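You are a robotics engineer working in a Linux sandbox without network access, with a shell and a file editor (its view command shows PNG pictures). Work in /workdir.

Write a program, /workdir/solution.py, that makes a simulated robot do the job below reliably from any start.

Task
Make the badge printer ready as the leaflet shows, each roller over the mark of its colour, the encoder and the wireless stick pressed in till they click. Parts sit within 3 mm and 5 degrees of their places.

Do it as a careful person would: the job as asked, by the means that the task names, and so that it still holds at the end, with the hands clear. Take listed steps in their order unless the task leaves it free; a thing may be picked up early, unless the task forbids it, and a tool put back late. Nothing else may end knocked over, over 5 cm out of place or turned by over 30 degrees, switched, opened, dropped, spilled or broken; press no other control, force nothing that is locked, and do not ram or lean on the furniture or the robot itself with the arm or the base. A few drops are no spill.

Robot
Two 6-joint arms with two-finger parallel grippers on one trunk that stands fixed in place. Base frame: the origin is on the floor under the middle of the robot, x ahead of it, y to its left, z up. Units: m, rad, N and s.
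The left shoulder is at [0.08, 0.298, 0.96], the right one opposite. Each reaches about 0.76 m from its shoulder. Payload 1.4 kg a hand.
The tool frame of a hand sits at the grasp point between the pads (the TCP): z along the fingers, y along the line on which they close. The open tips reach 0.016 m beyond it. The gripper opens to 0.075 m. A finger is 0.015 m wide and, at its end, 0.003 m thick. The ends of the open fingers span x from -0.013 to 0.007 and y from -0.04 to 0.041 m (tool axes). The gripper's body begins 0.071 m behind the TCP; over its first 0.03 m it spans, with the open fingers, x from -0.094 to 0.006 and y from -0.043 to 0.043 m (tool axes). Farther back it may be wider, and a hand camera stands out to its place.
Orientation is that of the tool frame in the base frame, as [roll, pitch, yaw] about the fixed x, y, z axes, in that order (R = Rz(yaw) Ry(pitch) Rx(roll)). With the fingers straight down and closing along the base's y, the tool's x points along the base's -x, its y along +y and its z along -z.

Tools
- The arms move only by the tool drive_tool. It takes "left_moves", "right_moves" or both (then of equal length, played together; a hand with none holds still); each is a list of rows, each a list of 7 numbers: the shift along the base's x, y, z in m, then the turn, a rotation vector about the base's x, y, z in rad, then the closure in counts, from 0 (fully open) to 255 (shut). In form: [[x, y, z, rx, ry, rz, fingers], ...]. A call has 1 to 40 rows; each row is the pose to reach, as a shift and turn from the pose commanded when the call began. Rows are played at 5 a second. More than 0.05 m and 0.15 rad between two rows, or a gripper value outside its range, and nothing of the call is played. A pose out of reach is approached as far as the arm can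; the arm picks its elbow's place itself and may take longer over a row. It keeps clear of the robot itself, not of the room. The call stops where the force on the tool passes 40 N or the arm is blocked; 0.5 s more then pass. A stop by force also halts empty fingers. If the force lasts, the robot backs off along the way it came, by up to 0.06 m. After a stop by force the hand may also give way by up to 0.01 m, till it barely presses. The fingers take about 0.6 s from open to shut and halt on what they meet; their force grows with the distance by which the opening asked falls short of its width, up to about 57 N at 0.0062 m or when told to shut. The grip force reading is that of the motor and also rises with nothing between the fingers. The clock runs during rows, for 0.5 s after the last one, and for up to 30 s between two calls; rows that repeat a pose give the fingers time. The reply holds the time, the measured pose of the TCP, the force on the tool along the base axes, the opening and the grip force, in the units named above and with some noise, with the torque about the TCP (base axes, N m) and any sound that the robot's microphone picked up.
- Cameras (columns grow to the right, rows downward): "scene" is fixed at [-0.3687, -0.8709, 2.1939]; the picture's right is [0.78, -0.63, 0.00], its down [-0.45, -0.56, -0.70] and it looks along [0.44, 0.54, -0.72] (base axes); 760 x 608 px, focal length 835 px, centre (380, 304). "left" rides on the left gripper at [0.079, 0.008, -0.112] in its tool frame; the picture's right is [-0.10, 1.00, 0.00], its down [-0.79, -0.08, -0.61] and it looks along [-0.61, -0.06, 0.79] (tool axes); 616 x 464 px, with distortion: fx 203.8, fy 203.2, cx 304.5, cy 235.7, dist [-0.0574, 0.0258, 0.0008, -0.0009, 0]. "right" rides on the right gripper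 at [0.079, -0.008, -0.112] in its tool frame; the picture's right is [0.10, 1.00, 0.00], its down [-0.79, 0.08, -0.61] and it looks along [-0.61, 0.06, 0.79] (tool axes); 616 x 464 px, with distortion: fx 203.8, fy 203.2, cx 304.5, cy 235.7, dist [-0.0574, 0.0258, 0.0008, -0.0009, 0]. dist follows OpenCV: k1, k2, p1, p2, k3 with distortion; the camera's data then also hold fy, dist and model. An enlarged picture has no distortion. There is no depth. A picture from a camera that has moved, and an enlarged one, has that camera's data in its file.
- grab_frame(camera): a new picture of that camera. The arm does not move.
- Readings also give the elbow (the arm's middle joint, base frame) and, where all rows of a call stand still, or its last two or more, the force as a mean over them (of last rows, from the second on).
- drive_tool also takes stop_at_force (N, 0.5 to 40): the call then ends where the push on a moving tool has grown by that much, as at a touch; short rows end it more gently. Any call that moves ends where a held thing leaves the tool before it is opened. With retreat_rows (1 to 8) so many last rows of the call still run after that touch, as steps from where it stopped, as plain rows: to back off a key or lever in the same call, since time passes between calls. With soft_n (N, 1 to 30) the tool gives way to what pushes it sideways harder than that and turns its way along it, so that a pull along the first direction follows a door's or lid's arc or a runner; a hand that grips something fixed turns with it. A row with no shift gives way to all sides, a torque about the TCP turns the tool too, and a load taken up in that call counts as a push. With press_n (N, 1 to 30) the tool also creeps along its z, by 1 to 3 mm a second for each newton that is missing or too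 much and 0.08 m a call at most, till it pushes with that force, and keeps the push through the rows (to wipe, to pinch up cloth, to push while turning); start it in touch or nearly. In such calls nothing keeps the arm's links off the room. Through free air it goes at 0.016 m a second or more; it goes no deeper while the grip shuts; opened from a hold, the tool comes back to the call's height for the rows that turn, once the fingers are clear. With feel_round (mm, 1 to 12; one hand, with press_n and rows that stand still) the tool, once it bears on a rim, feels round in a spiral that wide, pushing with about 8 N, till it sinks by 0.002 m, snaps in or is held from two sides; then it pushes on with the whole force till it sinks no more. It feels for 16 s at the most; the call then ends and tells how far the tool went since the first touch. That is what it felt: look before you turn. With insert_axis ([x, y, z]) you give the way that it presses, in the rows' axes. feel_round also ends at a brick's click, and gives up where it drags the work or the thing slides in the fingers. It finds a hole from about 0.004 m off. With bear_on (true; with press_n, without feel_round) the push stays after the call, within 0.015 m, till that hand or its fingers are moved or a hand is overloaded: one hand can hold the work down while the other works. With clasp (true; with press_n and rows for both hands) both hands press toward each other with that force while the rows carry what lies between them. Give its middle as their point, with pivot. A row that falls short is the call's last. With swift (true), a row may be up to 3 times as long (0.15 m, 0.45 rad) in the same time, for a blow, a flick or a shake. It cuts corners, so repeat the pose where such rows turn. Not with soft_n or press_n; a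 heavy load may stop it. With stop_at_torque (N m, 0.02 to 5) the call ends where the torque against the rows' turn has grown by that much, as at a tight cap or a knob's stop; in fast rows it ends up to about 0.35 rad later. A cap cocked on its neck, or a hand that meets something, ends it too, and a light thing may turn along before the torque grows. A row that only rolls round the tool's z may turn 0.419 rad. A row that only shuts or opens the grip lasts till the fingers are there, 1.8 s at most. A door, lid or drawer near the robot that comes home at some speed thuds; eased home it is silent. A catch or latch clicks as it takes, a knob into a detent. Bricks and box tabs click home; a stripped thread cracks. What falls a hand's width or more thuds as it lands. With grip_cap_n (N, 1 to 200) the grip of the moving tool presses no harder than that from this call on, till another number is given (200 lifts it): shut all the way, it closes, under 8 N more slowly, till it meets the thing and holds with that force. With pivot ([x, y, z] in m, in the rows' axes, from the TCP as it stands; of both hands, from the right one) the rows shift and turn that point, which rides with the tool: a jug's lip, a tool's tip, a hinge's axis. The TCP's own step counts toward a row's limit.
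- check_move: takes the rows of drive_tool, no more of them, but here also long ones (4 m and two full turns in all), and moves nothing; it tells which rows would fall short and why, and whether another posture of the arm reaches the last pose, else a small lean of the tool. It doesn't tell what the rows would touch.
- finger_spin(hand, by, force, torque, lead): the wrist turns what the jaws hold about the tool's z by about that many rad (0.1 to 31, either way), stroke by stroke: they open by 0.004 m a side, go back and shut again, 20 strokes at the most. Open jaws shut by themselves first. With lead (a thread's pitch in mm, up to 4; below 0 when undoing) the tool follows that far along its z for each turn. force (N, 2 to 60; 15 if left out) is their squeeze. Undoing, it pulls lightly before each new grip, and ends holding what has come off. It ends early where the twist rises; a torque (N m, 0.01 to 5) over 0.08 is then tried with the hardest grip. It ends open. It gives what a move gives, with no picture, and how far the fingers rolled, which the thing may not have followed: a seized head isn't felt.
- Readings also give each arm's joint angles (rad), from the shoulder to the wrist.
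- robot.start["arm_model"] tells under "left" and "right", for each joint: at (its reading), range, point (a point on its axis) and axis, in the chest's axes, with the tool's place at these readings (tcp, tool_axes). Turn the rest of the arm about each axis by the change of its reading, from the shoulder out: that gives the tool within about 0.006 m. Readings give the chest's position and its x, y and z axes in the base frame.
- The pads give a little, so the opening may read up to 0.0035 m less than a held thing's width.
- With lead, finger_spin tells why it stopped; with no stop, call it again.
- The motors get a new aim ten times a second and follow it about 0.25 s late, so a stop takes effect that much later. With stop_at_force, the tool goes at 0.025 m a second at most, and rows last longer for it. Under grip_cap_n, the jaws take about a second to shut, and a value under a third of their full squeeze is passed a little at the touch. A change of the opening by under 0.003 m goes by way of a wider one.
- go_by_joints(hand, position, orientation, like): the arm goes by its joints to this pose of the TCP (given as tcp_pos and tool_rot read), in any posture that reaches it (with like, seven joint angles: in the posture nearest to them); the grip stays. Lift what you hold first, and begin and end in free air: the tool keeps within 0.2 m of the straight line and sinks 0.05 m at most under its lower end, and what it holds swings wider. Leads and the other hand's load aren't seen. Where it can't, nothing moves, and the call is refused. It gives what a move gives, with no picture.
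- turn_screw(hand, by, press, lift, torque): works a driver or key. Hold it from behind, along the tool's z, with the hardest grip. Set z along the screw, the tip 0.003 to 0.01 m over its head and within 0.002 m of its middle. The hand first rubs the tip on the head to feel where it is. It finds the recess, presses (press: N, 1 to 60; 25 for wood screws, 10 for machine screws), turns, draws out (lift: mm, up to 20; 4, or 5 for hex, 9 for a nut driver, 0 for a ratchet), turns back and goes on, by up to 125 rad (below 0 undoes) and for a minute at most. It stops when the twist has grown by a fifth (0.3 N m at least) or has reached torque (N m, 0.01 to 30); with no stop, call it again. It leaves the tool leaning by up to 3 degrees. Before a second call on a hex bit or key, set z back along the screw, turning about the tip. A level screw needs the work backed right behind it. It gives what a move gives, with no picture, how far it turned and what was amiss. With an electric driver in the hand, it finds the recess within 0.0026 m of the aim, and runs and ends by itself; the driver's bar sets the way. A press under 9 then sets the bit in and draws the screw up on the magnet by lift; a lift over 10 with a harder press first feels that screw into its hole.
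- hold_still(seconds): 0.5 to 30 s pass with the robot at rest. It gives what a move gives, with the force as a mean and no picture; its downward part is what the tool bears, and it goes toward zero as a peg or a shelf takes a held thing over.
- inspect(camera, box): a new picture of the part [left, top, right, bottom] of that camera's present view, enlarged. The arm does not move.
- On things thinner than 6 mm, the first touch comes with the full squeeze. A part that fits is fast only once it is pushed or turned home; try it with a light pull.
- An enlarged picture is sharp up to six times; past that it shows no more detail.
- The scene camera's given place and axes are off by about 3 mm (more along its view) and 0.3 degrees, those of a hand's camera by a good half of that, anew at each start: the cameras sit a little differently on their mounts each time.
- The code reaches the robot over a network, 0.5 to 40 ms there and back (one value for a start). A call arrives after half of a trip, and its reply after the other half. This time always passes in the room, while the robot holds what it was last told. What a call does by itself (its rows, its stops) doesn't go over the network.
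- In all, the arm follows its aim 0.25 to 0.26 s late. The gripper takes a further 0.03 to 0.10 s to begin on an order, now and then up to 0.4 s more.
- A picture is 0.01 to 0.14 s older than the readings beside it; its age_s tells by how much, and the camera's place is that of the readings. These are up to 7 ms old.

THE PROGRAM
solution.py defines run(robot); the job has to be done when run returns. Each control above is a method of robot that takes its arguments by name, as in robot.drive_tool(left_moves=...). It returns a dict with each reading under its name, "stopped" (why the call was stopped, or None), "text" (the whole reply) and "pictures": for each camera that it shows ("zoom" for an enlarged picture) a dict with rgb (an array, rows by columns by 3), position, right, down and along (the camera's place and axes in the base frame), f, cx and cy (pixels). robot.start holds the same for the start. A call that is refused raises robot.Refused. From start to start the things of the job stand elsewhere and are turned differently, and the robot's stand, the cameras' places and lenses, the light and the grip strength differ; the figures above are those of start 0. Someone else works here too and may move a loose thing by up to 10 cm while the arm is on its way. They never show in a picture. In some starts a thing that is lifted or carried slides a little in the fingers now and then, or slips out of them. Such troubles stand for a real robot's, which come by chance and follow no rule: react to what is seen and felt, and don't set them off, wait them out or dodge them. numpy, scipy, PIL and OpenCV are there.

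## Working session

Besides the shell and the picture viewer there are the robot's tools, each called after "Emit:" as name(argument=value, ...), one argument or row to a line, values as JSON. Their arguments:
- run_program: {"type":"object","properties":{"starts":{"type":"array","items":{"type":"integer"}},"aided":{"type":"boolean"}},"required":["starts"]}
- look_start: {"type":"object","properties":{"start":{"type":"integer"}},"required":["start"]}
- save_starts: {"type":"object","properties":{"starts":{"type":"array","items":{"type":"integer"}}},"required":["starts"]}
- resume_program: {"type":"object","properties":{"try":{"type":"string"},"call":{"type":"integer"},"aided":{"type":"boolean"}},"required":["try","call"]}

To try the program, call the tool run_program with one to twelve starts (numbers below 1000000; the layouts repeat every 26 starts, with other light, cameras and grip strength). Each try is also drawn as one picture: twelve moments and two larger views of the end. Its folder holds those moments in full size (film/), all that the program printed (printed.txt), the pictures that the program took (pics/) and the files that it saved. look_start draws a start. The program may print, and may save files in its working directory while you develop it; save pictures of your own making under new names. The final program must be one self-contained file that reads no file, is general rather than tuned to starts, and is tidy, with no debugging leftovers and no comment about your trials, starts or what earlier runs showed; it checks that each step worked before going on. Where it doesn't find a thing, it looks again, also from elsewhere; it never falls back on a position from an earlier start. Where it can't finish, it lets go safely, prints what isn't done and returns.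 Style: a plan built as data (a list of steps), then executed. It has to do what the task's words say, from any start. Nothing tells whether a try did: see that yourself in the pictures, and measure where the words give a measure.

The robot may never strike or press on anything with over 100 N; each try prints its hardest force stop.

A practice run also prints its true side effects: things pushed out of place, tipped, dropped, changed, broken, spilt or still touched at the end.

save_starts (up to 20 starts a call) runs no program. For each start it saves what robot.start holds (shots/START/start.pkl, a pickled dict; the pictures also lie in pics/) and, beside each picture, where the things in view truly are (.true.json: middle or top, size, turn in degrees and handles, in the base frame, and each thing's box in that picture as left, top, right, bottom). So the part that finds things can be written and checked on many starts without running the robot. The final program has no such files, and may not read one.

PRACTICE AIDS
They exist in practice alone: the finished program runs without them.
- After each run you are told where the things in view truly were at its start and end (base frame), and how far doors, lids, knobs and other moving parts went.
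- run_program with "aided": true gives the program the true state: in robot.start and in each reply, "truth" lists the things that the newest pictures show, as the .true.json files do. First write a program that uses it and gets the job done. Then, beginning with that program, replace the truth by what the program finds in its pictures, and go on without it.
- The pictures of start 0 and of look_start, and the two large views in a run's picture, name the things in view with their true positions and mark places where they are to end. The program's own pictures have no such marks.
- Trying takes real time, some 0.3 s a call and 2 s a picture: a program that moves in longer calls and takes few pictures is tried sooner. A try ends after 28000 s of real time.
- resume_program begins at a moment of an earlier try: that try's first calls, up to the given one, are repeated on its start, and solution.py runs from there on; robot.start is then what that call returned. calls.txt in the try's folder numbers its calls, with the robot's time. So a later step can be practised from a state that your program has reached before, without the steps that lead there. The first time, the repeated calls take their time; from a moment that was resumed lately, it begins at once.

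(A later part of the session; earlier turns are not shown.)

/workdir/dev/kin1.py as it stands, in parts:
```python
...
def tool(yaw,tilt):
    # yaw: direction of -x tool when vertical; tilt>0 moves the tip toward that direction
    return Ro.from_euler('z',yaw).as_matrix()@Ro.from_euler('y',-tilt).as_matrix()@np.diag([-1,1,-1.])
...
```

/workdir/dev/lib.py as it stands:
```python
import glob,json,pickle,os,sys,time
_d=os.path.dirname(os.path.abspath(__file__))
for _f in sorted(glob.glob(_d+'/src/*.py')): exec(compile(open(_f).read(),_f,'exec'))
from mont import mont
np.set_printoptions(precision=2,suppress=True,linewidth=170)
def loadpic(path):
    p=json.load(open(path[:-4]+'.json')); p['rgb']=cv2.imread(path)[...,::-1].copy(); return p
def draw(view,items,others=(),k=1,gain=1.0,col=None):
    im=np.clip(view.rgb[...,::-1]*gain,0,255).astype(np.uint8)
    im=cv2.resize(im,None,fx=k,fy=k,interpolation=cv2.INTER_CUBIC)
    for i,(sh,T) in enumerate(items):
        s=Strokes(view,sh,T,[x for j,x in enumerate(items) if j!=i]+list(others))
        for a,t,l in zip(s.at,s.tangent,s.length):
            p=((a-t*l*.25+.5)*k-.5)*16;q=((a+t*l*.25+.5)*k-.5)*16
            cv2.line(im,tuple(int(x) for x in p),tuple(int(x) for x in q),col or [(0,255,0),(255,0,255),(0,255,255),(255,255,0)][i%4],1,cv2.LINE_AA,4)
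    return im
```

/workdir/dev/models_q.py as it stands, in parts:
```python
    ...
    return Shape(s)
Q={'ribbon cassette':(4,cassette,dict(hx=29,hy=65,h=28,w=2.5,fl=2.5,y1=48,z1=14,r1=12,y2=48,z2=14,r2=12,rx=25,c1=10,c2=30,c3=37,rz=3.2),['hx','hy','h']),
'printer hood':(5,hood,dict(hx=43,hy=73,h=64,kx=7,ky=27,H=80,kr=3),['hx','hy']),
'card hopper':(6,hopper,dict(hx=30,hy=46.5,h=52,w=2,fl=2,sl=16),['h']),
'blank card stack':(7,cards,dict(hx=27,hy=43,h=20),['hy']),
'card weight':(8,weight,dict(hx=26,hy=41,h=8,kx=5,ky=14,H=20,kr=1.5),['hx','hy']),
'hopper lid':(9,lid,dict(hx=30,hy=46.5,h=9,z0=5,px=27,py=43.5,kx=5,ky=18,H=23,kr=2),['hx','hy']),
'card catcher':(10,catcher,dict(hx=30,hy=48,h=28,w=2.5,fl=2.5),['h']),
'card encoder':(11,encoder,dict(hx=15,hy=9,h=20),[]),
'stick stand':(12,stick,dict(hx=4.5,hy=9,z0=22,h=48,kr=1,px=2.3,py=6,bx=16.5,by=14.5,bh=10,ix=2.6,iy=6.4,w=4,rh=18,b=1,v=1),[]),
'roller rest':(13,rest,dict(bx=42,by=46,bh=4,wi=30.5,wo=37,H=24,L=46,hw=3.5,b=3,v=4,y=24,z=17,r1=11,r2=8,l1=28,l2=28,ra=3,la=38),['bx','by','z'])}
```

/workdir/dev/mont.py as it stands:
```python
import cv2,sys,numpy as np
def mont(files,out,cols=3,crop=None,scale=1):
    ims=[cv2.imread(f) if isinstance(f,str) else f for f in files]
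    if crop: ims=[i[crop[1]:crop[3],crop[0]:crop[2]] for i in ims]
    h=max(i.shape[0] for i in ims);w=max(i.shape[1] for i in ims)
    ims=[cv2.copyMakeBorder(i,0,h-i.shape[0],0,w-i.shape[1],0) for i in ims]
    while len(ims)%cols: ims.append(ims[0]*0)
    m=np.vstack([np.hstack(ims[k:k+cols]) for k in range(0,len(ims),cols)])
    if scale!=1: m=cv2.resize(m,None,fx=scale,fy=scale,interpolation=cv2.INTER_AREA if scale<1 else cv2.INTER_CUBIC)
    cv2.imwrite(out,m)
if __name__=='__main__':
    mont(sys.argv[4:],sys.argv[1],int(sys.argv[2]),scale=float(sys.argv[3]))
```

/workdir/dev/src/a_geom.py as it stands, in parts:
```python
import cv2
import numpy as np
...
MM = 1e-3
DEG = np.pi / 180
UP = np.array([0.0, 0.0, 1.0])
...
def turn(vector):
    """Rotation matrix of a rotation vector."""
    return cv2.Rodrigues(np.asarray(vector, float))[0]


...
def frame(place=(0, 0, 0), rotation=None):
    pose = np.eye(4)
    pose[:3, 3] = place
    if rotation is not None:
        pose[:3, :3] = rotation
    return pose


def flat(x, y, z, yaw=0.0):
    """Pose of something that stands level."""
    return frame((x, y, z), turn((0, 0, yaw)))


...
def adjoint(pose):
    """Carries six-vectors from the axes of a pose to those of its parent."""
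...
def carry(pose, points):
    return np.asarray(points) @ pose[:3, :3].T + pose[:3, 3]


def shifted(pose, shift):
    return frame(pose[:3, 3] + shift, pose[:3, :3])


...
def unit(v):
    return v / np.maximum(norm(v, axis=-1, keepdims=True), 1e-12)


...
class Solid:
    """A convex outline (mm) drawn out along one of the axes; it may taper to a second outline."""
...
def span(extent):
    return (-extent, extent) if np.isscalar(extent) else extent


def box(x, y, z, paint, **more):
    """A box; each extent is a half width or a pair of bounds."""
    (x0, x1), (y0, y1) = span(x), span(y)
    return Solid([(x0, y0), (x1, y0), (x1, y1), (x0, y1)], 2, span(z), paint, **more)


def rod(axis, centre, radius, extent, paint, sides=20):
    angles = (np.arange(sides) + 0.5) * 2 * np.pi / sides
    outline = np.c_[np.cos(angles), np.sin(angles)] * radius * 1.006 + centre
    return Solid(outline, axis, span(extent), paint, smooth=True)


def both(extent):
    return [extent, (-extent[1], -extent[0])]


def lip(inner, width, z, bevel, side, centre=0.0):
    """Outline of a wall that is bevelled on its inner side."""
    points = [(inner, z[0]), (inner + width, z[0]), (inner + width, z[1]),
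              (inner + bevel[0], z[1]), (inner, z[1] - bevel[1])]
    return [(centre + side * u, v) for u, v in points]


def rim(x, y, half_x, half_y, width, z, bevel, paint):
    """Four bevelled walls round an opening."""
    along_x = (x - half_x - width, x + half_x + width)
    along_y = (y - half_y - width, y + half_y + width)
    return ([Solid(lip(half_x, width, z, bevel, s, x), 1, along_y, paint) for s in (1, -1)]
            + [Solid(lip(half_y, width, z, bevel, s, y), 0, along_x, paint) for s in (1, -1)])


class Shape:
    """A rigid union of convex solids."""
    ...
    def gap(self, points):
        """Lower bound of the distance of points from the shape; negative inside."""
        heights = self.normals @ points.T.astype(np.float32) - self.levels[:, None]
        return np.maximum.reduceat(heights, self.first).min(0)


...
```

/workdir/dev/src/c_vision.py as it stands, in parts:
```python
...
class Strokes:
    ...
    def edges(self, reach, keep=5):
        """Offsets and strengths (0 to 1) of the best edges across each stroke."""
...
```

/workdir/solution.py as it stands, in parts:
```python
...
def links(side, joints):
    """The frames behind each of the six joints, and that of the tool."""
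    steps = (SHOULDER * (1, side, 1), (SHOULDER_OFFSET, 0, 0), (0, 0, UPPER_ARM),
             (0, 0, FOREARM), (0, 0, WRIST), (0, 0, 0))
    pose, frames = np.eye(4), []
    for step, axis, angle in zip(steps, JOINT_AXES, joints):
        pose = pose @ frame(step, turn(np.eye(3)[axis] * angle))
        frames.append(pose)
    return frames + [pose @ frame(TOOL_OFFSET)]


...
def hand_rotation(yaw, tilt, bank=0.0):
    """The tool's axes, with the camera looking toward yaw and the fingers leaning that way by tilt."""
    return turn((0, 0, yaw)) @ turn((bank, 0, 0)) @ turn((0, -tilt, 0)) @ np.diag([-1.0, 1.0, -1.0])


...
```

View /workdir/dev/m1.png

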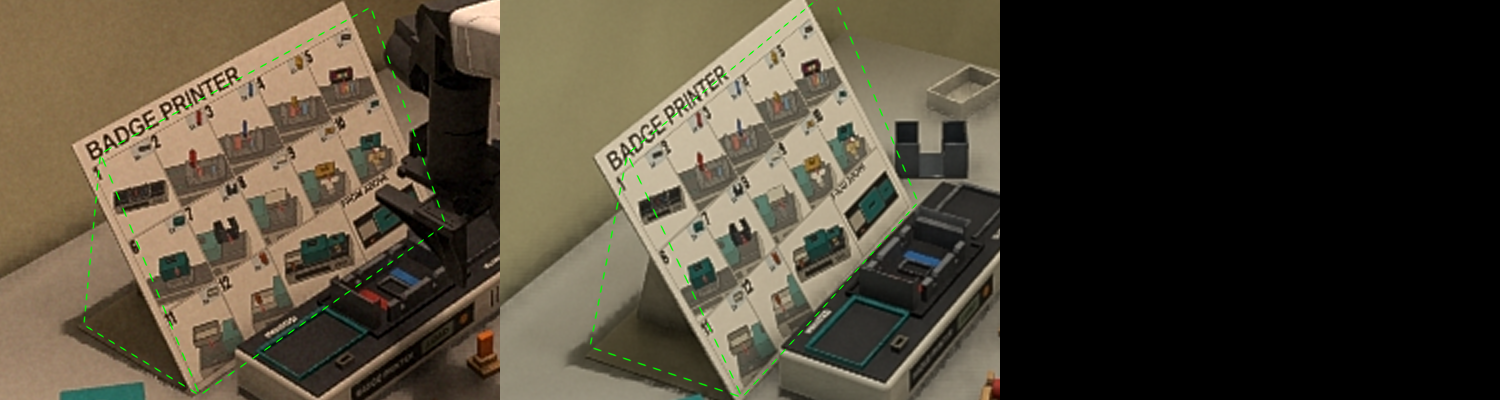

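```bash
cd /workdir/dev; python - <<'E'
import pickle
p,_=pickle.load(open('t3.pkl','rb')); print({k:round(v,1) for k,v in p.items()})
E
cat > src/b_arm.py <<'E'


# ---------------------------------------------------------------- the arms

SIDES = {"left": 1, "right": -1}
SHOULDER = np.array([0.06, 0.3, 0.96])
SHOULDER_OFFSET, UPPER_ARM, FOREARM, WRIST = 0.02, 0.264, 0.2523, 0.074
TOOL_OFFSET = np.array([0.044, 0.0, 0.1664])
# Joint angles are counted from the arm that stands straight up, about these axes.
JOINT_AXES = (2, 1, 1, 1, 0, 2)
JOINT_LOW = np.array([-2.58, -1.536, 0.0, -1.295, -1.536, -2.059])
JOINT_HIGH = np.array([2.58, 2.059, 2.814, 1.776, 1.536, 2.059])
FULL_GAP = 0.075
PAD = np.array([0.5, 0.0, 10.5]) * MM


def spin(axis, angles):
    """Poses turned by some angles about one of the axes."""
    i, j = (axis + 1) % 3, (axis + 2) % 3
    poses = np.tile(np.eye(4), np.shape(angles) + (1, 1))
    poses[..., i, i] = poses[..., j, j] = np.cos(angles)
    poses[..., j, i], poses[..., i, j] = np.sin(angles), -np.sin(angles)
    return poses


def links(side, joints):
    """The frames behind each of the six joints, and that of the tool."""
    steps = (SHOULDER * (1, side, 1), (SHOULDER_OFFSET, 0, 0), (0, 0, UPPER_ARM),
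             (0, 0, FOREARM), (0, 0, WRIST), (0, 0, 0))
    pose, frames = np.eye(4), []
    for k, (step, axis) in enumerate(zip(steps, JOINT_AXES)):
        pose = pose @ frame(step) @ spin(axis, joints[..., k])
        frames.append(pose)
    return frames + [pose @ frame(TOOL_OFFSET)]


def twists(frames):
    """The six-vectors by which the joints move the hand, in the axes of the room."""
    return np.array([adjoint(pose)[:, 3 + axis] for pose, axis in zip(frames, JOINT_AXES)]).T


def postures(side, poses):
    """Joint angles for tool poses; out of reach, the elbow is straight."""
    r, place = poses[..., :3, :3], poses[..., :3, 3]
    wrist = place - r @ TOOL_OFFSET - SHOULDER * (1, side, 1)
    swing = np.arctan2(wrist[..., 1], wrist[..., 0])
    outward = np.stack([np.cos(swing), np.sin(swing), 0 * swing], -1)
    across = np.cross(UP, outward)
    lean = np.sum(r[..., 2] * across, -1)
    link = unit(r[..., 2] - lean[..., None] * across)
    hub = wrist - WRIST * link
    out, height = np.sum(hub * outward, -1) - SHOULDER_OFFSET, hub[..., 2]
    cosine = (out ** 2 + height ** 2 - UPPER_ARM ** 2 - FOREARM ** 2) / (2 * UPPER_ARM * FOREARM)
    bend = np.arccos(np.clip(cosine, -1, 1))
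    lift = np.arctan2(out, height) - np.arctan2(FOREARM * np.sin(bend), UPPER_ARM + FOREARM * np.cos(bend))
    pitch = np.arctan2(np.sum(link * outward, -1), link[..., 2]) % (2 * np.pi)
    x0 = np.cross(across, link)
    roll = np.arctan2(np.sum(r[..., 0] * np.cross(r[..., 2], x0), -1), np.sum(r[..., 0] * x0, -1))
    return np.stack([swing, lift, bend, pitch - lift - bend, -np.arcsin(np.clip(lean, -1, 1)), roll], -1)


def strain(joints):
    """The cost of postures near a joint's end or at full stretch; infinite where too near."""
    room = np.minimum(joints - JOINT_LOW, JOINT_HIGH - joints) / DEG
    least, easy = np.array([5, 5, 14, 5, 5, 5]), np.array([15, 15, 42, 15, 15, 15])
    cost = np.sum(np.clip((easy - room) / (easy - least), 0, None) ** 2, -1)
    return np.where(np.all(room > least, -1), cost, np.inf)


def hand_rotation(yaw, tilt):
    """The tool's axes, with the camera looking toward yaw and the fingers leaning that way by tilt."""
    return turn((0, 0, yaw)) @ turn((0, -tilt, 0)) @ np.diag([-1.0, 1.0, -1.0])


def from_angles(angles):
    roll, pitch, yaw = angles
    return turn((0, 0, yaw)) @ turn((0, pitch, 0)) @ turn((roll, 0, 0))


def to_angles(r):
    return [float(np.arctan2(r[2, 1], r[2, 2])), float(-np.arcsin(np.clip(r[2, 0], -1, 1))),
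            float(np.arctan2(r[1, 0], r[0, 0]))]


# Cuts through a shut finger, from the root to the tip: z, the bounds in x, the bounds in y (mm).
FINGER = np.array([(-62, -94, 6, 4, 25), (-51, -56, 5.6, 4, 25.2), (-10.5, -29.4, 6.5, 0.9, 7.3), (16, -5.1, 6, 0, 2.9)])
HAND_BODY = Shape([box((-96, 8), 62, (-88, -50), "black"), rod(2, (-44, 0), 30, (-200, -88), "black", 8)])


@lru_cache(maxsize=None)
def fingers(gap_mm):
    """The outer parts of both fingers at an opening."""
    def cut(row, side):
        _, x0, x1, y0, y1 = row
        return [(x, side * (y + gap_mm / 2)) for x, y in ((x0, y0), (x1, y0), (x1, y1), (x0, y1))]
    shape = Shape([Solid(cut(a, side), 2, (a[0], b[0]), "black", taper=cut(b, side))
                   for a, b in zip(FINGER[1:], FINGER[2:]) for side in (1, -1)])
    heights = shape.edges[:, [2, 5]]
    shape.edges = shape.edges[(np.ptp(heights, axis=1) > 0.1 * MM) | (heights[:, 0] > 0.015)]
    return shape


@lru_cache(maxsize=None)
def hand_balls(gap_mm):
    """Balls that outline the hand: place in the tool's axes, radius, and the room each should have."""
    balls = []
    for z in (16, 12, 8, 3, -3, -10.5, -19, -28, -39, -51, -57):
        x0, x1, *faces = (np.interp(z, FINGER[:, 0], FINGER[:, k]) for k in range(1, 5))
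        for x in np.linspace(x0, x1, 3 + (z < 5) + (z < -15)):
            balls += [(x, side * (y + gap_mm / 2), z, 0, 2.5 + 0.05 * (16 - z)) for y in faces for side in (1, -1)]
    half = max(43, 25 + gap_mm / 2)
    balls += [(x, y, z, 0, 8) for x in np.linspace(-96, 8, 5) for y in np.linspace(-half, half, 5) for z in (-62, -88)]
    balls += [(x, 0, -121, 7, 8) for x in (10, 35, 60)] + [(86, y, -121, 16, 9) for y in (-9, 9)]
    balls += [(-44, 0, -105, 32, 10), (-44, 0, -135, 32, 10), (-44, 0, -166, 42, 12)]
    return np.array(balls) * MM
E
sed -i 's/^import cv2$/from functools import lru_cache\n\nimport cv2/' src/a_geom.py
cat > src/d_things.py <<'E'


# ---------------------------------------------------------------- the things of the job
# All measures in mm. The printer's x points away from its front, its y to the catcher's end.
# A part has the printer's axes when it is in place; its origin is the middle of its bottom.

TABLE = 0.74
DECK = 62
HOPPER_Y, CATCHER_Y, ROLLER_Y, SOCKET_X = -131, 130, 26, -48


def tray(half_x, half_y, height, wall, floor, paint):
    return ([box(half_x, half_y, (0, floor), paint)]
            + [box(x, half_y, (0, height), paint) for x in both((half_x - wall, half_x))]
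            + [box(half_x, y, (0, height), paint) for y in both((half_y - wall, half_y))])


def bearings(half_y, notch_y, foot, floor, top, paint):
    """Two walls, each with two bevelled notches for the rollers' axles."""
    a, b, bevel = notch_y - 3.5, notch_y + 3.5, top - 4.1
    middle = [(-a, foot), (a, foot), (a, bevel), (a - 2.9, top), (2.9 - a, top), (-a, bevel)]
    end = np.array([(b, foot), (half_y, foot), (half_y, top), (b + 2.9, top), (b, bevel)])
    return [solid for x in both((30.5, 37.1)) for solid in
            [Solid(outline, 0, x, paint) for outline in (middle, end, end * (-1, 1))]
            + [box(x, y, (foot, floor), paint) for y in both((a, b))]]


def printer_solids():
    solids = [box(66, 188, (5.6, 56.7), "beige", fillet=6), box(62, 184, (56.7, DECK), "deck", fillet=1.5)]
    solids += [box(26, y, (DECK, DECK + 0.2), paint) for y, paint in zip(both((20, 32)), ("red", "blue"))]
    solids += rim(0, 0, 43.7, 73.6, 2.7, (DECK, DECK + 6.1), (1.5, 3), "black")
    solids += rim(0, 0, 15.3, 9.3, 2.1, (DECK, DECK + 7), (1.2, 2), "grey")
    solids += rim(0, HOPPER_Y, 30.5, 47, 3.2, (DECK, DECK + 9), (2, 4), "grey")
    solids += rim(0, CATCHER_Y, 30.5, 48.5, 3.1, (DECK, DECK + 7), (2, 4), "teal")
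    solids += rim(SOCKET_X, CATCHER_Y, 2.6, 6.4, 3, (DECK, DECK + 9), (1, 1), "steel")
    solids += bearings(46, ROLLER_Y, DECK, DECK + 10, DECK + 23, "grey")
    lips = (DECK, DECK + 38)
    for side, y in zip((1, -1), both((56, 68.7))):
        solids += [box(29.4, y, (DECK, DECK + 27), "grey"), Solid(lip(65.4, 3.3, lips, (2.2, 5), side), 0, span(32.7), "grey")]
        solids += [Solid(lip(29.4, 3.3, lips, (2.2, 5), s), 1, y, "grey") for s in (1, -1)]
    solids += [box((-66.2, -66), (-60, 140), (16.8, 46.3), "black"), box((-66.35, -66), (-24, 29), (22.5, 41), "olive")]
    return solids + [box((-66.2, -66), (-93.9 - 9 * k, -90.1 - 9 * k), (19.7, 43.7), "black") for k in range(8)]


def roller_solids(radius, paint):
    return [rod(0, (0, 0), radius, 28, paint), rod(0, (0, 0), 3, 38, "steel", 8)]


def cassette_solids():
    ribbon = [((-9.5, 9.5), "cyan")] + [(y, "yellow") for y in both((9.5, 28.5))] + [(y, "pink") for y in both((28.5, 36))]
    return (tray(29, 65, 28, 2.5, 1.5, "black") + [box(25.2, y, (1.5, 2), paint) for y, paint in ribbon]
            + [rod(0, (y, 15), 12, 26.5, "purple") for y in (48, -48)])


def hopper_solids():
    return ([box(30, 46.4, (0, 3), "slate")] + [box(30, y, (0, 52), "slate") for y in both((44.4, 46.4))]
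            + [box(x, y, (0, 52), "slate") for x in both((28, 30)) for y in both((15.3, 46.4))])


def holds(axis, width, xs, ys, zs, cost=0.0, banks=(0,)):
    """Places where the pads may meet a part, closing along its x (0) or y (1); the first cost least."""
    return [(np.array([x, y, z]) * MM, axis, width * MM, bank * DEG,
             cost + 0.15 * (xs.index(x) + ys.index(y) + zs.index(z)) + abs(bank) / 6)
            for x in xs for y in ys for z in zs for bank in banks]


class Thing:
    """Something in the room: its shape and, once it has been seen, its pose and the doubt about that."""

    def __init__(self, name, solids):
        self.name, self.shape = name, Shape(solids)
        self.block = Shape([box(*zip(self.shape.low / MM, self.shape.high / MM), "table")])
        self.pose, self.doubt = None, np.zeros((6, 6))


class Part(Thing):
    """A thing to be fitted. It meets its guides at some heights over its seat, and may be let go at others."""

    def __init__(self, name, solids, seat, guides, grips, drops=(0,)):
        super().__init__(name, solids)
        self.seat = frame(np.array(seat) * MM)
        self.guides, self.drops = np.array(guides) * MM, np.array(drops) * MM
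        self.holds = grips


def make_parts():
    banks = (0, 4, -4, 8, -8, 12, -12)
    return [
        Part("feed roller", roller_solids(11, "red"), (0, ROLLER_Y, DECK + 13), (13,),
             holds(1, 22, (0, 8, -8), (0,), (0, 2))),
        Part("cleaning roller", roller_solids(8, "blue"), (0, -ROLLER_Y, DECK + 13), (13,),
             holds(1, 16, (0, 8, -8), (0,), (0, 2))),
        Part("encoder", [box(15, 9, (0, 20), "yellow")], (0, 0, DECK), (7,),
             holds(1, 18, (0,), (0,), (17, 19)) + holds(0, 30, (0,), (0,), (17, 19))),
        Part("ribbon cassette", cassette_solids(), (0, 0, DECK + 27), (11,),
             holds(0, 58, (0,), (0, 20, -20, 38, -38), (17,))
             + holds(1, 29, (0, 12, -12), (50.5, -50.5), (17,), cost=1.0), drops=(0, 3)),
        Part("hood", [box(43, 73, (0, 62), "teal"), box(7, 28, (59, 80), "black", fillet=3)], (0, 0, DECK), (38, 6),
             holds(1, 56, (0,), (0,), (72,)) + holds(0, 14, (0,), (0, 12, -12), (72,))),
        Part("hopper", hopper_solids(), (0, HOPPER_Y, DECK), (9,),
             holds(0, 60, (0,), (31, -31), (38,), cost=0.3)
             + holds(1, 2, (0, 15, -15), (45.4, -45.4), (40,), cost=0.5)),
        Part("card stack", [box(27, 43, (0, 20), "white")], (0, HOPPER_Y, DECK + 3), (49,),
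             holds(0, 54, (0,), (0, 5, -5, 10, -10, 28, -28), (15.5,), banks=banks), drops=(19, 24, 30, 36, 42)),
        Part("card weight", [box(26, 41, (0, 8), "gold"), box(5, 14, (6, 20), "gold", fillet=1.5)],
             (0, HOPPER_Y, DECK + 23), (29,),
             holds(1, 28, (0,), (0,), (17.5,)) + holds(0, 10, (0,), (0,), (17.5,)), drops=(0, 6, 12)),
        Part("hopper lid", [box(27.5, 43.9, (0, 6), "teal"), box(30, 46.4, (6, 8.5), "teal"),
                            box(5, 18, (6.5, 23), "black", fillet=2)], (0, HOPPER_Y, DECK + 46), (6,),
             holds(1, 36, (0,), (0,), (18,)) + holds(0, 10, (0,), (0,), (18,))),
        Part("catcher", tray(30, 48, 28, 2.6, 2.5, "beige"), (0, CATCHER_Y, DECK), (7,),
             holds(0, 60, (0,), (0, 18, -18, 34, -34), (19,))
             + holds(1, 2.6, (0, 15, -15), (46.7, -46.7), (19,), cost=0.5)
             + holds(0, 2.6, (28.7, -28.7), (0, 18, -18, 32, -32), (19,), cost=0.5)),
        Part("wireless stick", [box(4.5, 9, (9, 38), "orange", fillet=1), box(2.25, 6, (0, 9), "steel")],
             (SOCKET_X, CATCHER_Y, DECK), (9,),
             holds(1, 18, (0,), (0,), (28, 33)) + holds(0, 9, (0,), (0,), (28, 33))),
    ]


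def make_fixtures():
    return [
        Thing("printer", printer_solids()),
        Thing("leaflet", [Solid([(-96, 0), (-92, 0), (60, 263), (56, 265)], 1, span(210), "white")]),
        Thing("roller rest", [box(42, 46, (0, 4), "wood")] + bearings(44, 24, 4, 14, 24, "wood")),
        Thing("stick stand", [box(16.5, 14.3, (0, 10), "wood")] + rim(0, 0, 2.6, 6.4, 5.1, (10, 18.5), (2, 2), "wood")),
    ]
E
cat > src/f_plan.py <<'E'


# ---------------------------------------------------------------- choosing grasps

HALF_TURN = spin(2, np.pi)
LIFT = 0.035
TIGHT = 0.3


def room(points, radii, wanted, obstacles):
    """For each set of balls, the least share of its wanted room that a ball has (at most 1)."""
    share = np.minimum((points[..., 2] - TABLE - radii) / wanted, 1.0)
    radii, wanted = np.broadcast_to(radii, share.shape), np.broadcast_to(wanted, share.shape)
    for shape, pose in obstacles:
        local = carry(inv(pose), points)
        near = np.all(np.abs(local - shape.middle) < (shape.high - shape.low) / 2 + (radii + wanted)[..., None], -1)
        if near.any():
            share[near] = np.minimum(share[near], (shape.gap(local[near]) - radii[near]) / wanted[near])
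    return share.min(-1)


def hand_room(tools, gap, obstacles):
    balls = hand_balls(round(gap / MM))
    points = balls[:, :3] @ tools[:, :3, :3].transpose(0, 2, 1) + tools[:, None, :3, 3]
    return room(points, balls[:, 3], balls[:, 4], obstacles)


def crowding(share):
    return np.where(share > TIGHT, 4 * (1 - share) ** 2, np.inf)


class Grasps:
    """All the ways to hold a part: the tool's pose in the part's axes, the width held and a cost."""

    def __init__(self, part):
        tilts = spin(1, -np.arange(-180, 180, 5) * DEG) @ np.diag([-1.0, 1, -1, 1]) @ frame(-PAD)
        tools, widths, costs = [], [], []
        for point, axis, width, bank, cost in part.holds:
            for yaw in (0, np.pi):
                tools.append(frame(point) @ spin(2, yaw + (1 - axis) * np.pi / 2) @ spin(0, bank) @ tilts)
                widths += [width] * len(tilts)
                costs += [cost] * len(tilts)
        self.part = part
        self.tools, self.widths, self.costs = np.concatenate(tools), np.array(widths), np.array(costs)
        self.outside = np.zeros(len(costs))
        for width in set(widths):
            same = self.widths == width
            body = hand_balls(round(width / MM))
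            body = body[body[:, 2] < -0.055]
            points = body[:, :3] @ self.tools[same, :3, :3].transpose(0, 2, 1) + self.tools[same, None, :3, 3]
            self.outside[same] = crowding(room(points + UP, body[:, 3], body[:, 4], [(part.shape, frame(UP))]))
        self.costs = self.costs + self.outside

    def ease(self, arm, poses, lift, chosen):
        """The cost of the arm's postures for some grasps of the part at some poses, and of lifting it."""
        tools = poses[..., None, :, :] @ self.tools[chosen]
        cost = np.maximum(strain(arm.joints_for(tools)), strain(arm.joints_for(frame(UP * lift) @ tools)))
        steep = -tools[..., 2, 2]
        camera_low = np.clip(-tools[..., 2, 0], 0, None)
        return np.where(steep > 0.25, cost + 1.5 * (1 - steep) + 2 * np.clip(camera_low - 0.5, 0, None), np.inf)

    def rate(self, arm, pose, lift, obstacles, spares, chosen=None):
        """The cost of each grasp with the part at a pose, and how much wider the fingers can open there."""
        chosen = np.isfinite(self.costs) if chosen is None else chosen
        cost, spare = np.full(len(self.costs), np.inf), np.zeros(len(self.costs))
        cost[chosen] = self.ease(arm, pose, lift, chosen)
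        for width in set(self.widths):
            some = np.flatnonzero(np.isfinite(cost) & (self.widths == width))
            if len(some):
                tools = pose @ self.tools[some]
                tried = np.array([crowding(hand_room(tools, min(width + s, FULL_GAP), obstacles)) + 0.1 * k
                                  for k, s in enumerate(spares)])
                cost[some] += tried.min(0)
                spare[some] = np.array(spares)[tried.argmin(0)]
        return cost, spare


class Move:
    """One carrying of a part: by which arm and grasp, and to which pose."""

    def __init__(self, arm, grasps, index, pick_spare, goal, drop, place_spare, seated):
        self.arm, self.part = arm, grasps.part
        self.grasp, self.width = grasps.tools[index], grasps.widths[index]
        self.pick_gap = min(self.width + pick_spare, FULL_GAP)
        self.place_gap = min(self.width + place_spare, FULL_GAP)
        self.goal, self.drop, self.seated = goal, drop, seated


PICK_SPARES, PLACE_SPARES = (0.016, 0.011, 0.007), (0.009, 0.005)


def free_spots(part, ground, obstacles):
    """Poses on the table, among the things known to stand on it, where a part can be set down."""
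    hull = cv2.convexHull(ground.astype(np.float32))
    reach = norm(part.shape.high[:2])
    places = [(x, y) for x in np.arange(ground[:, 0].min(), ground[:, 0].max(), 0.025)
              for y in np.arange(ground[:, 1].min(), ground[:, 1].max(), 0.025)
              if cv2.pointPolygonTest(hull, (x, y), True) > 0.6 * reach]
    poses = np.array([flat(x, y, TABLE - part.shape.low[2], yaw) for x, y in places for yaw in np.arange(0, 360, 22.5) * DEG])
    low, high = part.shape.low, part.shape.high
    outline = np.array([(x, y, low[2] + 0.002) for x in np.linspace(low[0], high[0], 5) for y in np.linspace(low[1], high[1], 7)])
    points = outline @ poses[:, :3, :3].transpose(0, 2, 1) + poses[:, None, :3, 3] + UP
    return poses[room(points, 0.0, 0.018, [(shape, frame(UP) @ pose) for shape, pose in obstacles]) >= 1]


def plan_move(part, seat, arms, others, ground):
    """The best move toward the seat: straight there, or to a spot on the table for a new grasp."""
    grasps = Grasps(part)
    obstacles = [(thing.shape, thing.pose) for thing in others]
    picks, ends, best = [], [], (np.inf, None)
    for arm in arms:
        pick, pick_spare = grasps.rate(arm, part.pose, LIFT, obstacles + [(part.shape, part.pose)], PICK_SPARES)
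        pick += grasps.costs
        end = np.full(len(pick), np.inf)
        for goal in (seat, seat @ HALF_TURN):
            for rank, drop in enumerate(part.drops):
                lift = part.guides.max() + 0.012 - drop
                place, spare = grasps.rate(arm, shifted(goal, UP * drop), lift, obstacles, PLACE_SPARES)
                place += 0.3 * rank
                end = np.minimum(end, place)
                k = np.argmin(pick + place)
                if pick[k] + place[k] < best[0]:
                    best = pick[k] + place[k], Move(arm, grasps, k, pick_spare[k], goal, drop, spare[k], True)
        picks.append((arm, pick, pick_spare))
        ends.append((arm, end + grasps.costs))
    detour = 1.5
    least = detour + min(p.min() for _, p, _ in picks) + min(e.min() for _, e in ends)
    if least >= best[0]:
        return best
    spots = free_spots(part, ground, [(thing.block, thing.pose) for thing in others])

    def shortlist(cost):
        order = np.argsort(cost)[:150]
        return order[np.isfinite(cost[order])]

    def through(options):
        return np.min([(grasps.ease(arm, spots, LIFT, shortlist(cost)) + cost[shortlist(cost)]).min(1, initial=np.inf)
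                       for arm, cost, *_ in options], 0)

    hopes = detour + through(picks) + through(ends) + 0.5 * norm(spots[:, :3, 3] - part.pose[:3, 3], axis=1)
    for n in np.argsort(hopes)[:40]:
        if hopes[n] >= best[0]:
            break
        around = obstacles + [(part.shape, spots[n])]
        onward = min(np.min(grasps.rate(arm, spots[n], LIFT, around, PICK_SPARES, shortlist(end))[0] + end) for arm, end in ends)
        for arm, pick, pick_spare in picks:
            place, spare = grasps.rate(arm, spots[n], LIFT, obstacles, PLACE_SPARES, shortlist(pick))
            k = np.argmin(pick + place)
            total = detour + pick[k] + place[k] + onward + 0.5 * norm(spots[n, :3, 3] - part.pose[:3, 3])
            if total < best[0]:
                best = total, Move(arm, grasps, k, pick_spare[k], spots[n], 0.0, spare[k], False)
    return best
E
cat > sim.py <<'E'
from lib import *
LAY={int(k):v for k,v in json.load(open('layouts.json')).items()}
LAY[4].update({'badge printer':dict(centre=[0.58,0.13,.79],yaw=-90),'stick stand':dict(LAY[4]['wireless stick'])})
LAY[8].update({'badge printer':dict(centre=[0.53,0.18,.79],yaw=-90)})
NAMES={'feed roller':'feed roller','cleaning roller':'cleaning roller','encoder':'card encoder','ribbon cassette':'ribbon cassette','hood':'printer hood','hopper':'card hopper','card stack':'blank card stack','card weight':'card weight','hopper lid':'hopper lid','catcher':'card catcher','wireless stick':'wireless stick','printer':'badge printer','roller rest':'roller rest','stick stand':'stick stand'}
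class FakeArm:
    def __init__(s,n): s.name=n; s.side=SIDES[n]
    def joints_for(s,p): return postures(s.side,p)
def world(s):
    L=LAY[s%26]; parts=make_parts(); fix=make_fixtures()
    for t in parts+fix:
        if t.name=='leaflet': t.pose=fix[0].pose@flat(0.2 if s!=11 else 0.24,0.02,0); continue
        e=L[NAMES[t.name]]; c=e['centre']
        t.pose=flat(c[0],c[1],{'feed roller':.757,'cleaning roller':.757,'wireless stick':.75}.get(t.name,.74),(e['yaw']+90)*DEG)
    return parts,fix
def descr(m,pose):
    T=pose@m.grasp; q=postures(m.arm.side,T)
    return 't%d/b%d'%(np.arccos(-T[2,2])/DEG+.5,q[2]/DEG)
if __name__=='__main__':
  arms=[FakeArm(n) for n in SIDES]
  for s in [int(a) for a in sys.argv[1:]] or range(20):
    parts,fix=world(s); things=parts+fix; t0=time.time()
    ground=np.concatenate([carry(t.pose,t.block.corners)[:,:2] for t in things]); out=[]
    for p in parts:
        seat=fix[0].pose@p.seat; o=p.name.split()[-1][:4]+':'
        for leg in range(3):
            c,m=plan_move(p,seat,arms,[t for t in things if t is not p],ground)
            if m is None: o+='FAIL'; break
            o+='%s%.1f w%d %s>%s'%(m.arm.name[0].upper(),c,m.width/MM+.5,descr(m,p.pose),descr(m,shifted(m.goal,UP*m.drop)))+(' d%d'%(m.drop/MM+.5) if m.drop else '')+(' bank%d'%round(np.arcsin(m.grasp[2,1])/DEG) if abs(m.grasp[2,1])>.01 else '')
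            p.pose=m.goal
            if m.seated: break
            o+=' + '
        if m is None or c>2.0 or leg: out.append(o)
        p.pose=seat
    print(s,fix[0].pose[:2,3],'%.0fs'%(time.time()-t0),' | '.join(out),flush=True)
E
python sim.py 0 15
```

```text
{'bh': np.float64(56.7), 'br': 6, 'dx': np.float64(62.0), 'dy': np.float64(184.3), 'D': 62, 'dr': 1.5, 'my': np.float64(26.1), 'mw': np.float64(6.0), 'mx': np.float64(26.2), 'hx': np.float64(43.9), 'hy': np.float64(73.8), 'hw': np.float64(2.7), 'hh': np.float64(6.2), 'hb': np.float64(2.5), 'hv': np.float64(1.7), 'ex': np.float64(15.3), 'ey': np.float64(9.3), 'ew': np.float64(2.1), 'eh': np.float64(7.1), 'eb': np.float64(0.8), 'ev': np.float64(1.3), 'py': np.float64(-131.4), 'ph_x': np.float64(30.6), 'ph_y': np.float64(47.1), 'pw': np.float64(3.2), 'ph': np.float64(9.2), 'pb': np.float64(2.1), 'pv': np.float64(2.2), 'cy': np.float64(130.4), 'cx': np.float64(30.6), 'cyy': np.float64(48.7), 'cw': np.float64(3.1), 'ch': np.float64(7.2), 'cb': np.float64(2.0), 'cv': np.float64(2.2), 'ux': np.float64(-48.0), 'uy': np.float64(130.5), 'uhx': np.float64(3.2), 'uhy': np.float64(8.1), 'uw': np.float64(1.3), 'uh': np.float64(9.2), 'ub': np.float64(1.3), 'uv': np.float64(2.9), 'wi': np.float64(30.5), 'wo': np.float64(37.1), 'wH': np.float64(23.1), 'wL': np.float64(46.2), 'wz': np.float64(9.9), 'wz2': np.float64(10.0), 'whw': np.float64(3.5), 'wb': np.float64(2.9), 'wv': np.float64(4.2), 'si': np.float64(56.2), 'sy': np.float64(65.5), 'sx': np.float64(29.4), 'sw': np.float64(3.3), 'sH': np.float64(26.7), 'sT': np.float64(38.0), 'sb': np.float64(2.2), 'sv': np.float64(5.4), 'f0': np.float64(-59.9), 'f1': np.float64(140.3), 'fz0': np.float64(16.8), 'fz1': np.float64(46.3), 'l0': np.float64(-24.2), 'l1': np.float64(17.0), 'lz0':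 np.float64(22.5), 'lz1': np.float64(40.9), 'v0': np.float64(-92.3), 'vs': np.float64(-9.0), 'vw': np.float64(1.9), 'vz0': np.float64(19.7), 'vz1': np.float64(43.7), 'b0': np.float64(5.6)}
0 [0.53 0.23] 22s hopp:L2.0 w60 t30/b21>t30/b47 | weig:R1.8 w28 t0/b81>t0/b95 + L0.2 w28 t20/b46>t20/b48 | catc:R2.5 w60 t30/b34>t30/b101 + L0.0 w60 t0/b51>t0/b46
15 [0.63 0.08] 6s roll:L2.7 w22 t35/b90>t35/b37 | roll:L2.6 w16 t40/b106>t40/b36 | enco:FAIL | cass:L4.3 w29 t45/b56>t45/b36 d3 | hood:FAIL | stac:FAIL | weig:R2.1 w28 t45/b92>t45/b44 | lid:R2.1 w36 t45/b74>t45/b41 | catc:FAIL
```

```bash
cd /workdir; ls; ls dev dev/src; wc -l dev/src/*.py dev/*.py
```

```text
dev
pics
runs
shots
solution.py
start0
dev:
bundle.py
exp1.py
exp2.py
exp3.py
exp4.py
kin0.py
kin1.py
lay.py
layouts.json
lib.py
m1.png
m2.png
models_p.py
models_q.py
mont.py
ov.py
ov0.png
ov12.png
ov16.png
ov4.png
ov8.png
sim.py
src
t1.py
t10.py
t11.py
t12.py
t13.py
t14.py
t2.pkl
t2.py
t3.pkl
t3.py
t4.py
t5.py
t6.py
t7.py
t8.py
t9.py
tri.py

dev/src:
a_geom.py
b_arm.py
c_vision.py
d_things.py
f_plan.py
  219 dev/src/a_geom.py
  115 dev/src/b_arm.py
  177 dev/src/c_vision.py
  127 dev/src/d_things.py
  152 dev/src/f_plan.py
   46 dev/bundle.py
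   41 dev/exp1.py
   29 dev/exp2.py
   42 dev/exp3.py
   30 dev/exp4.py
   19 dev/kin0.py
   41 dev/kin1.py
   15 dev/lay.py
   16 dev/lib.py
   36 dev/models_p.py
   41 dev/models_q.py
   12 dev/mont.py
   15 dev/ov.py
   35 dev/sim.py
   11 dev/t1.py
    5 dev/t10.py
   37 dev/t11.py
   15 dev/t12.py
   18 dev/t13.py
   13 dev/t14.py
   18 dev/t2.py
   20 dev/t3.py
    6 dev/t4.py
   24 dev/t5.py
   12 dev/t6.py
   38 dev/t7.py
   15 dev/t8.py
   18 dev/t9.py
   30 dev/tri.py
 1488 total
```

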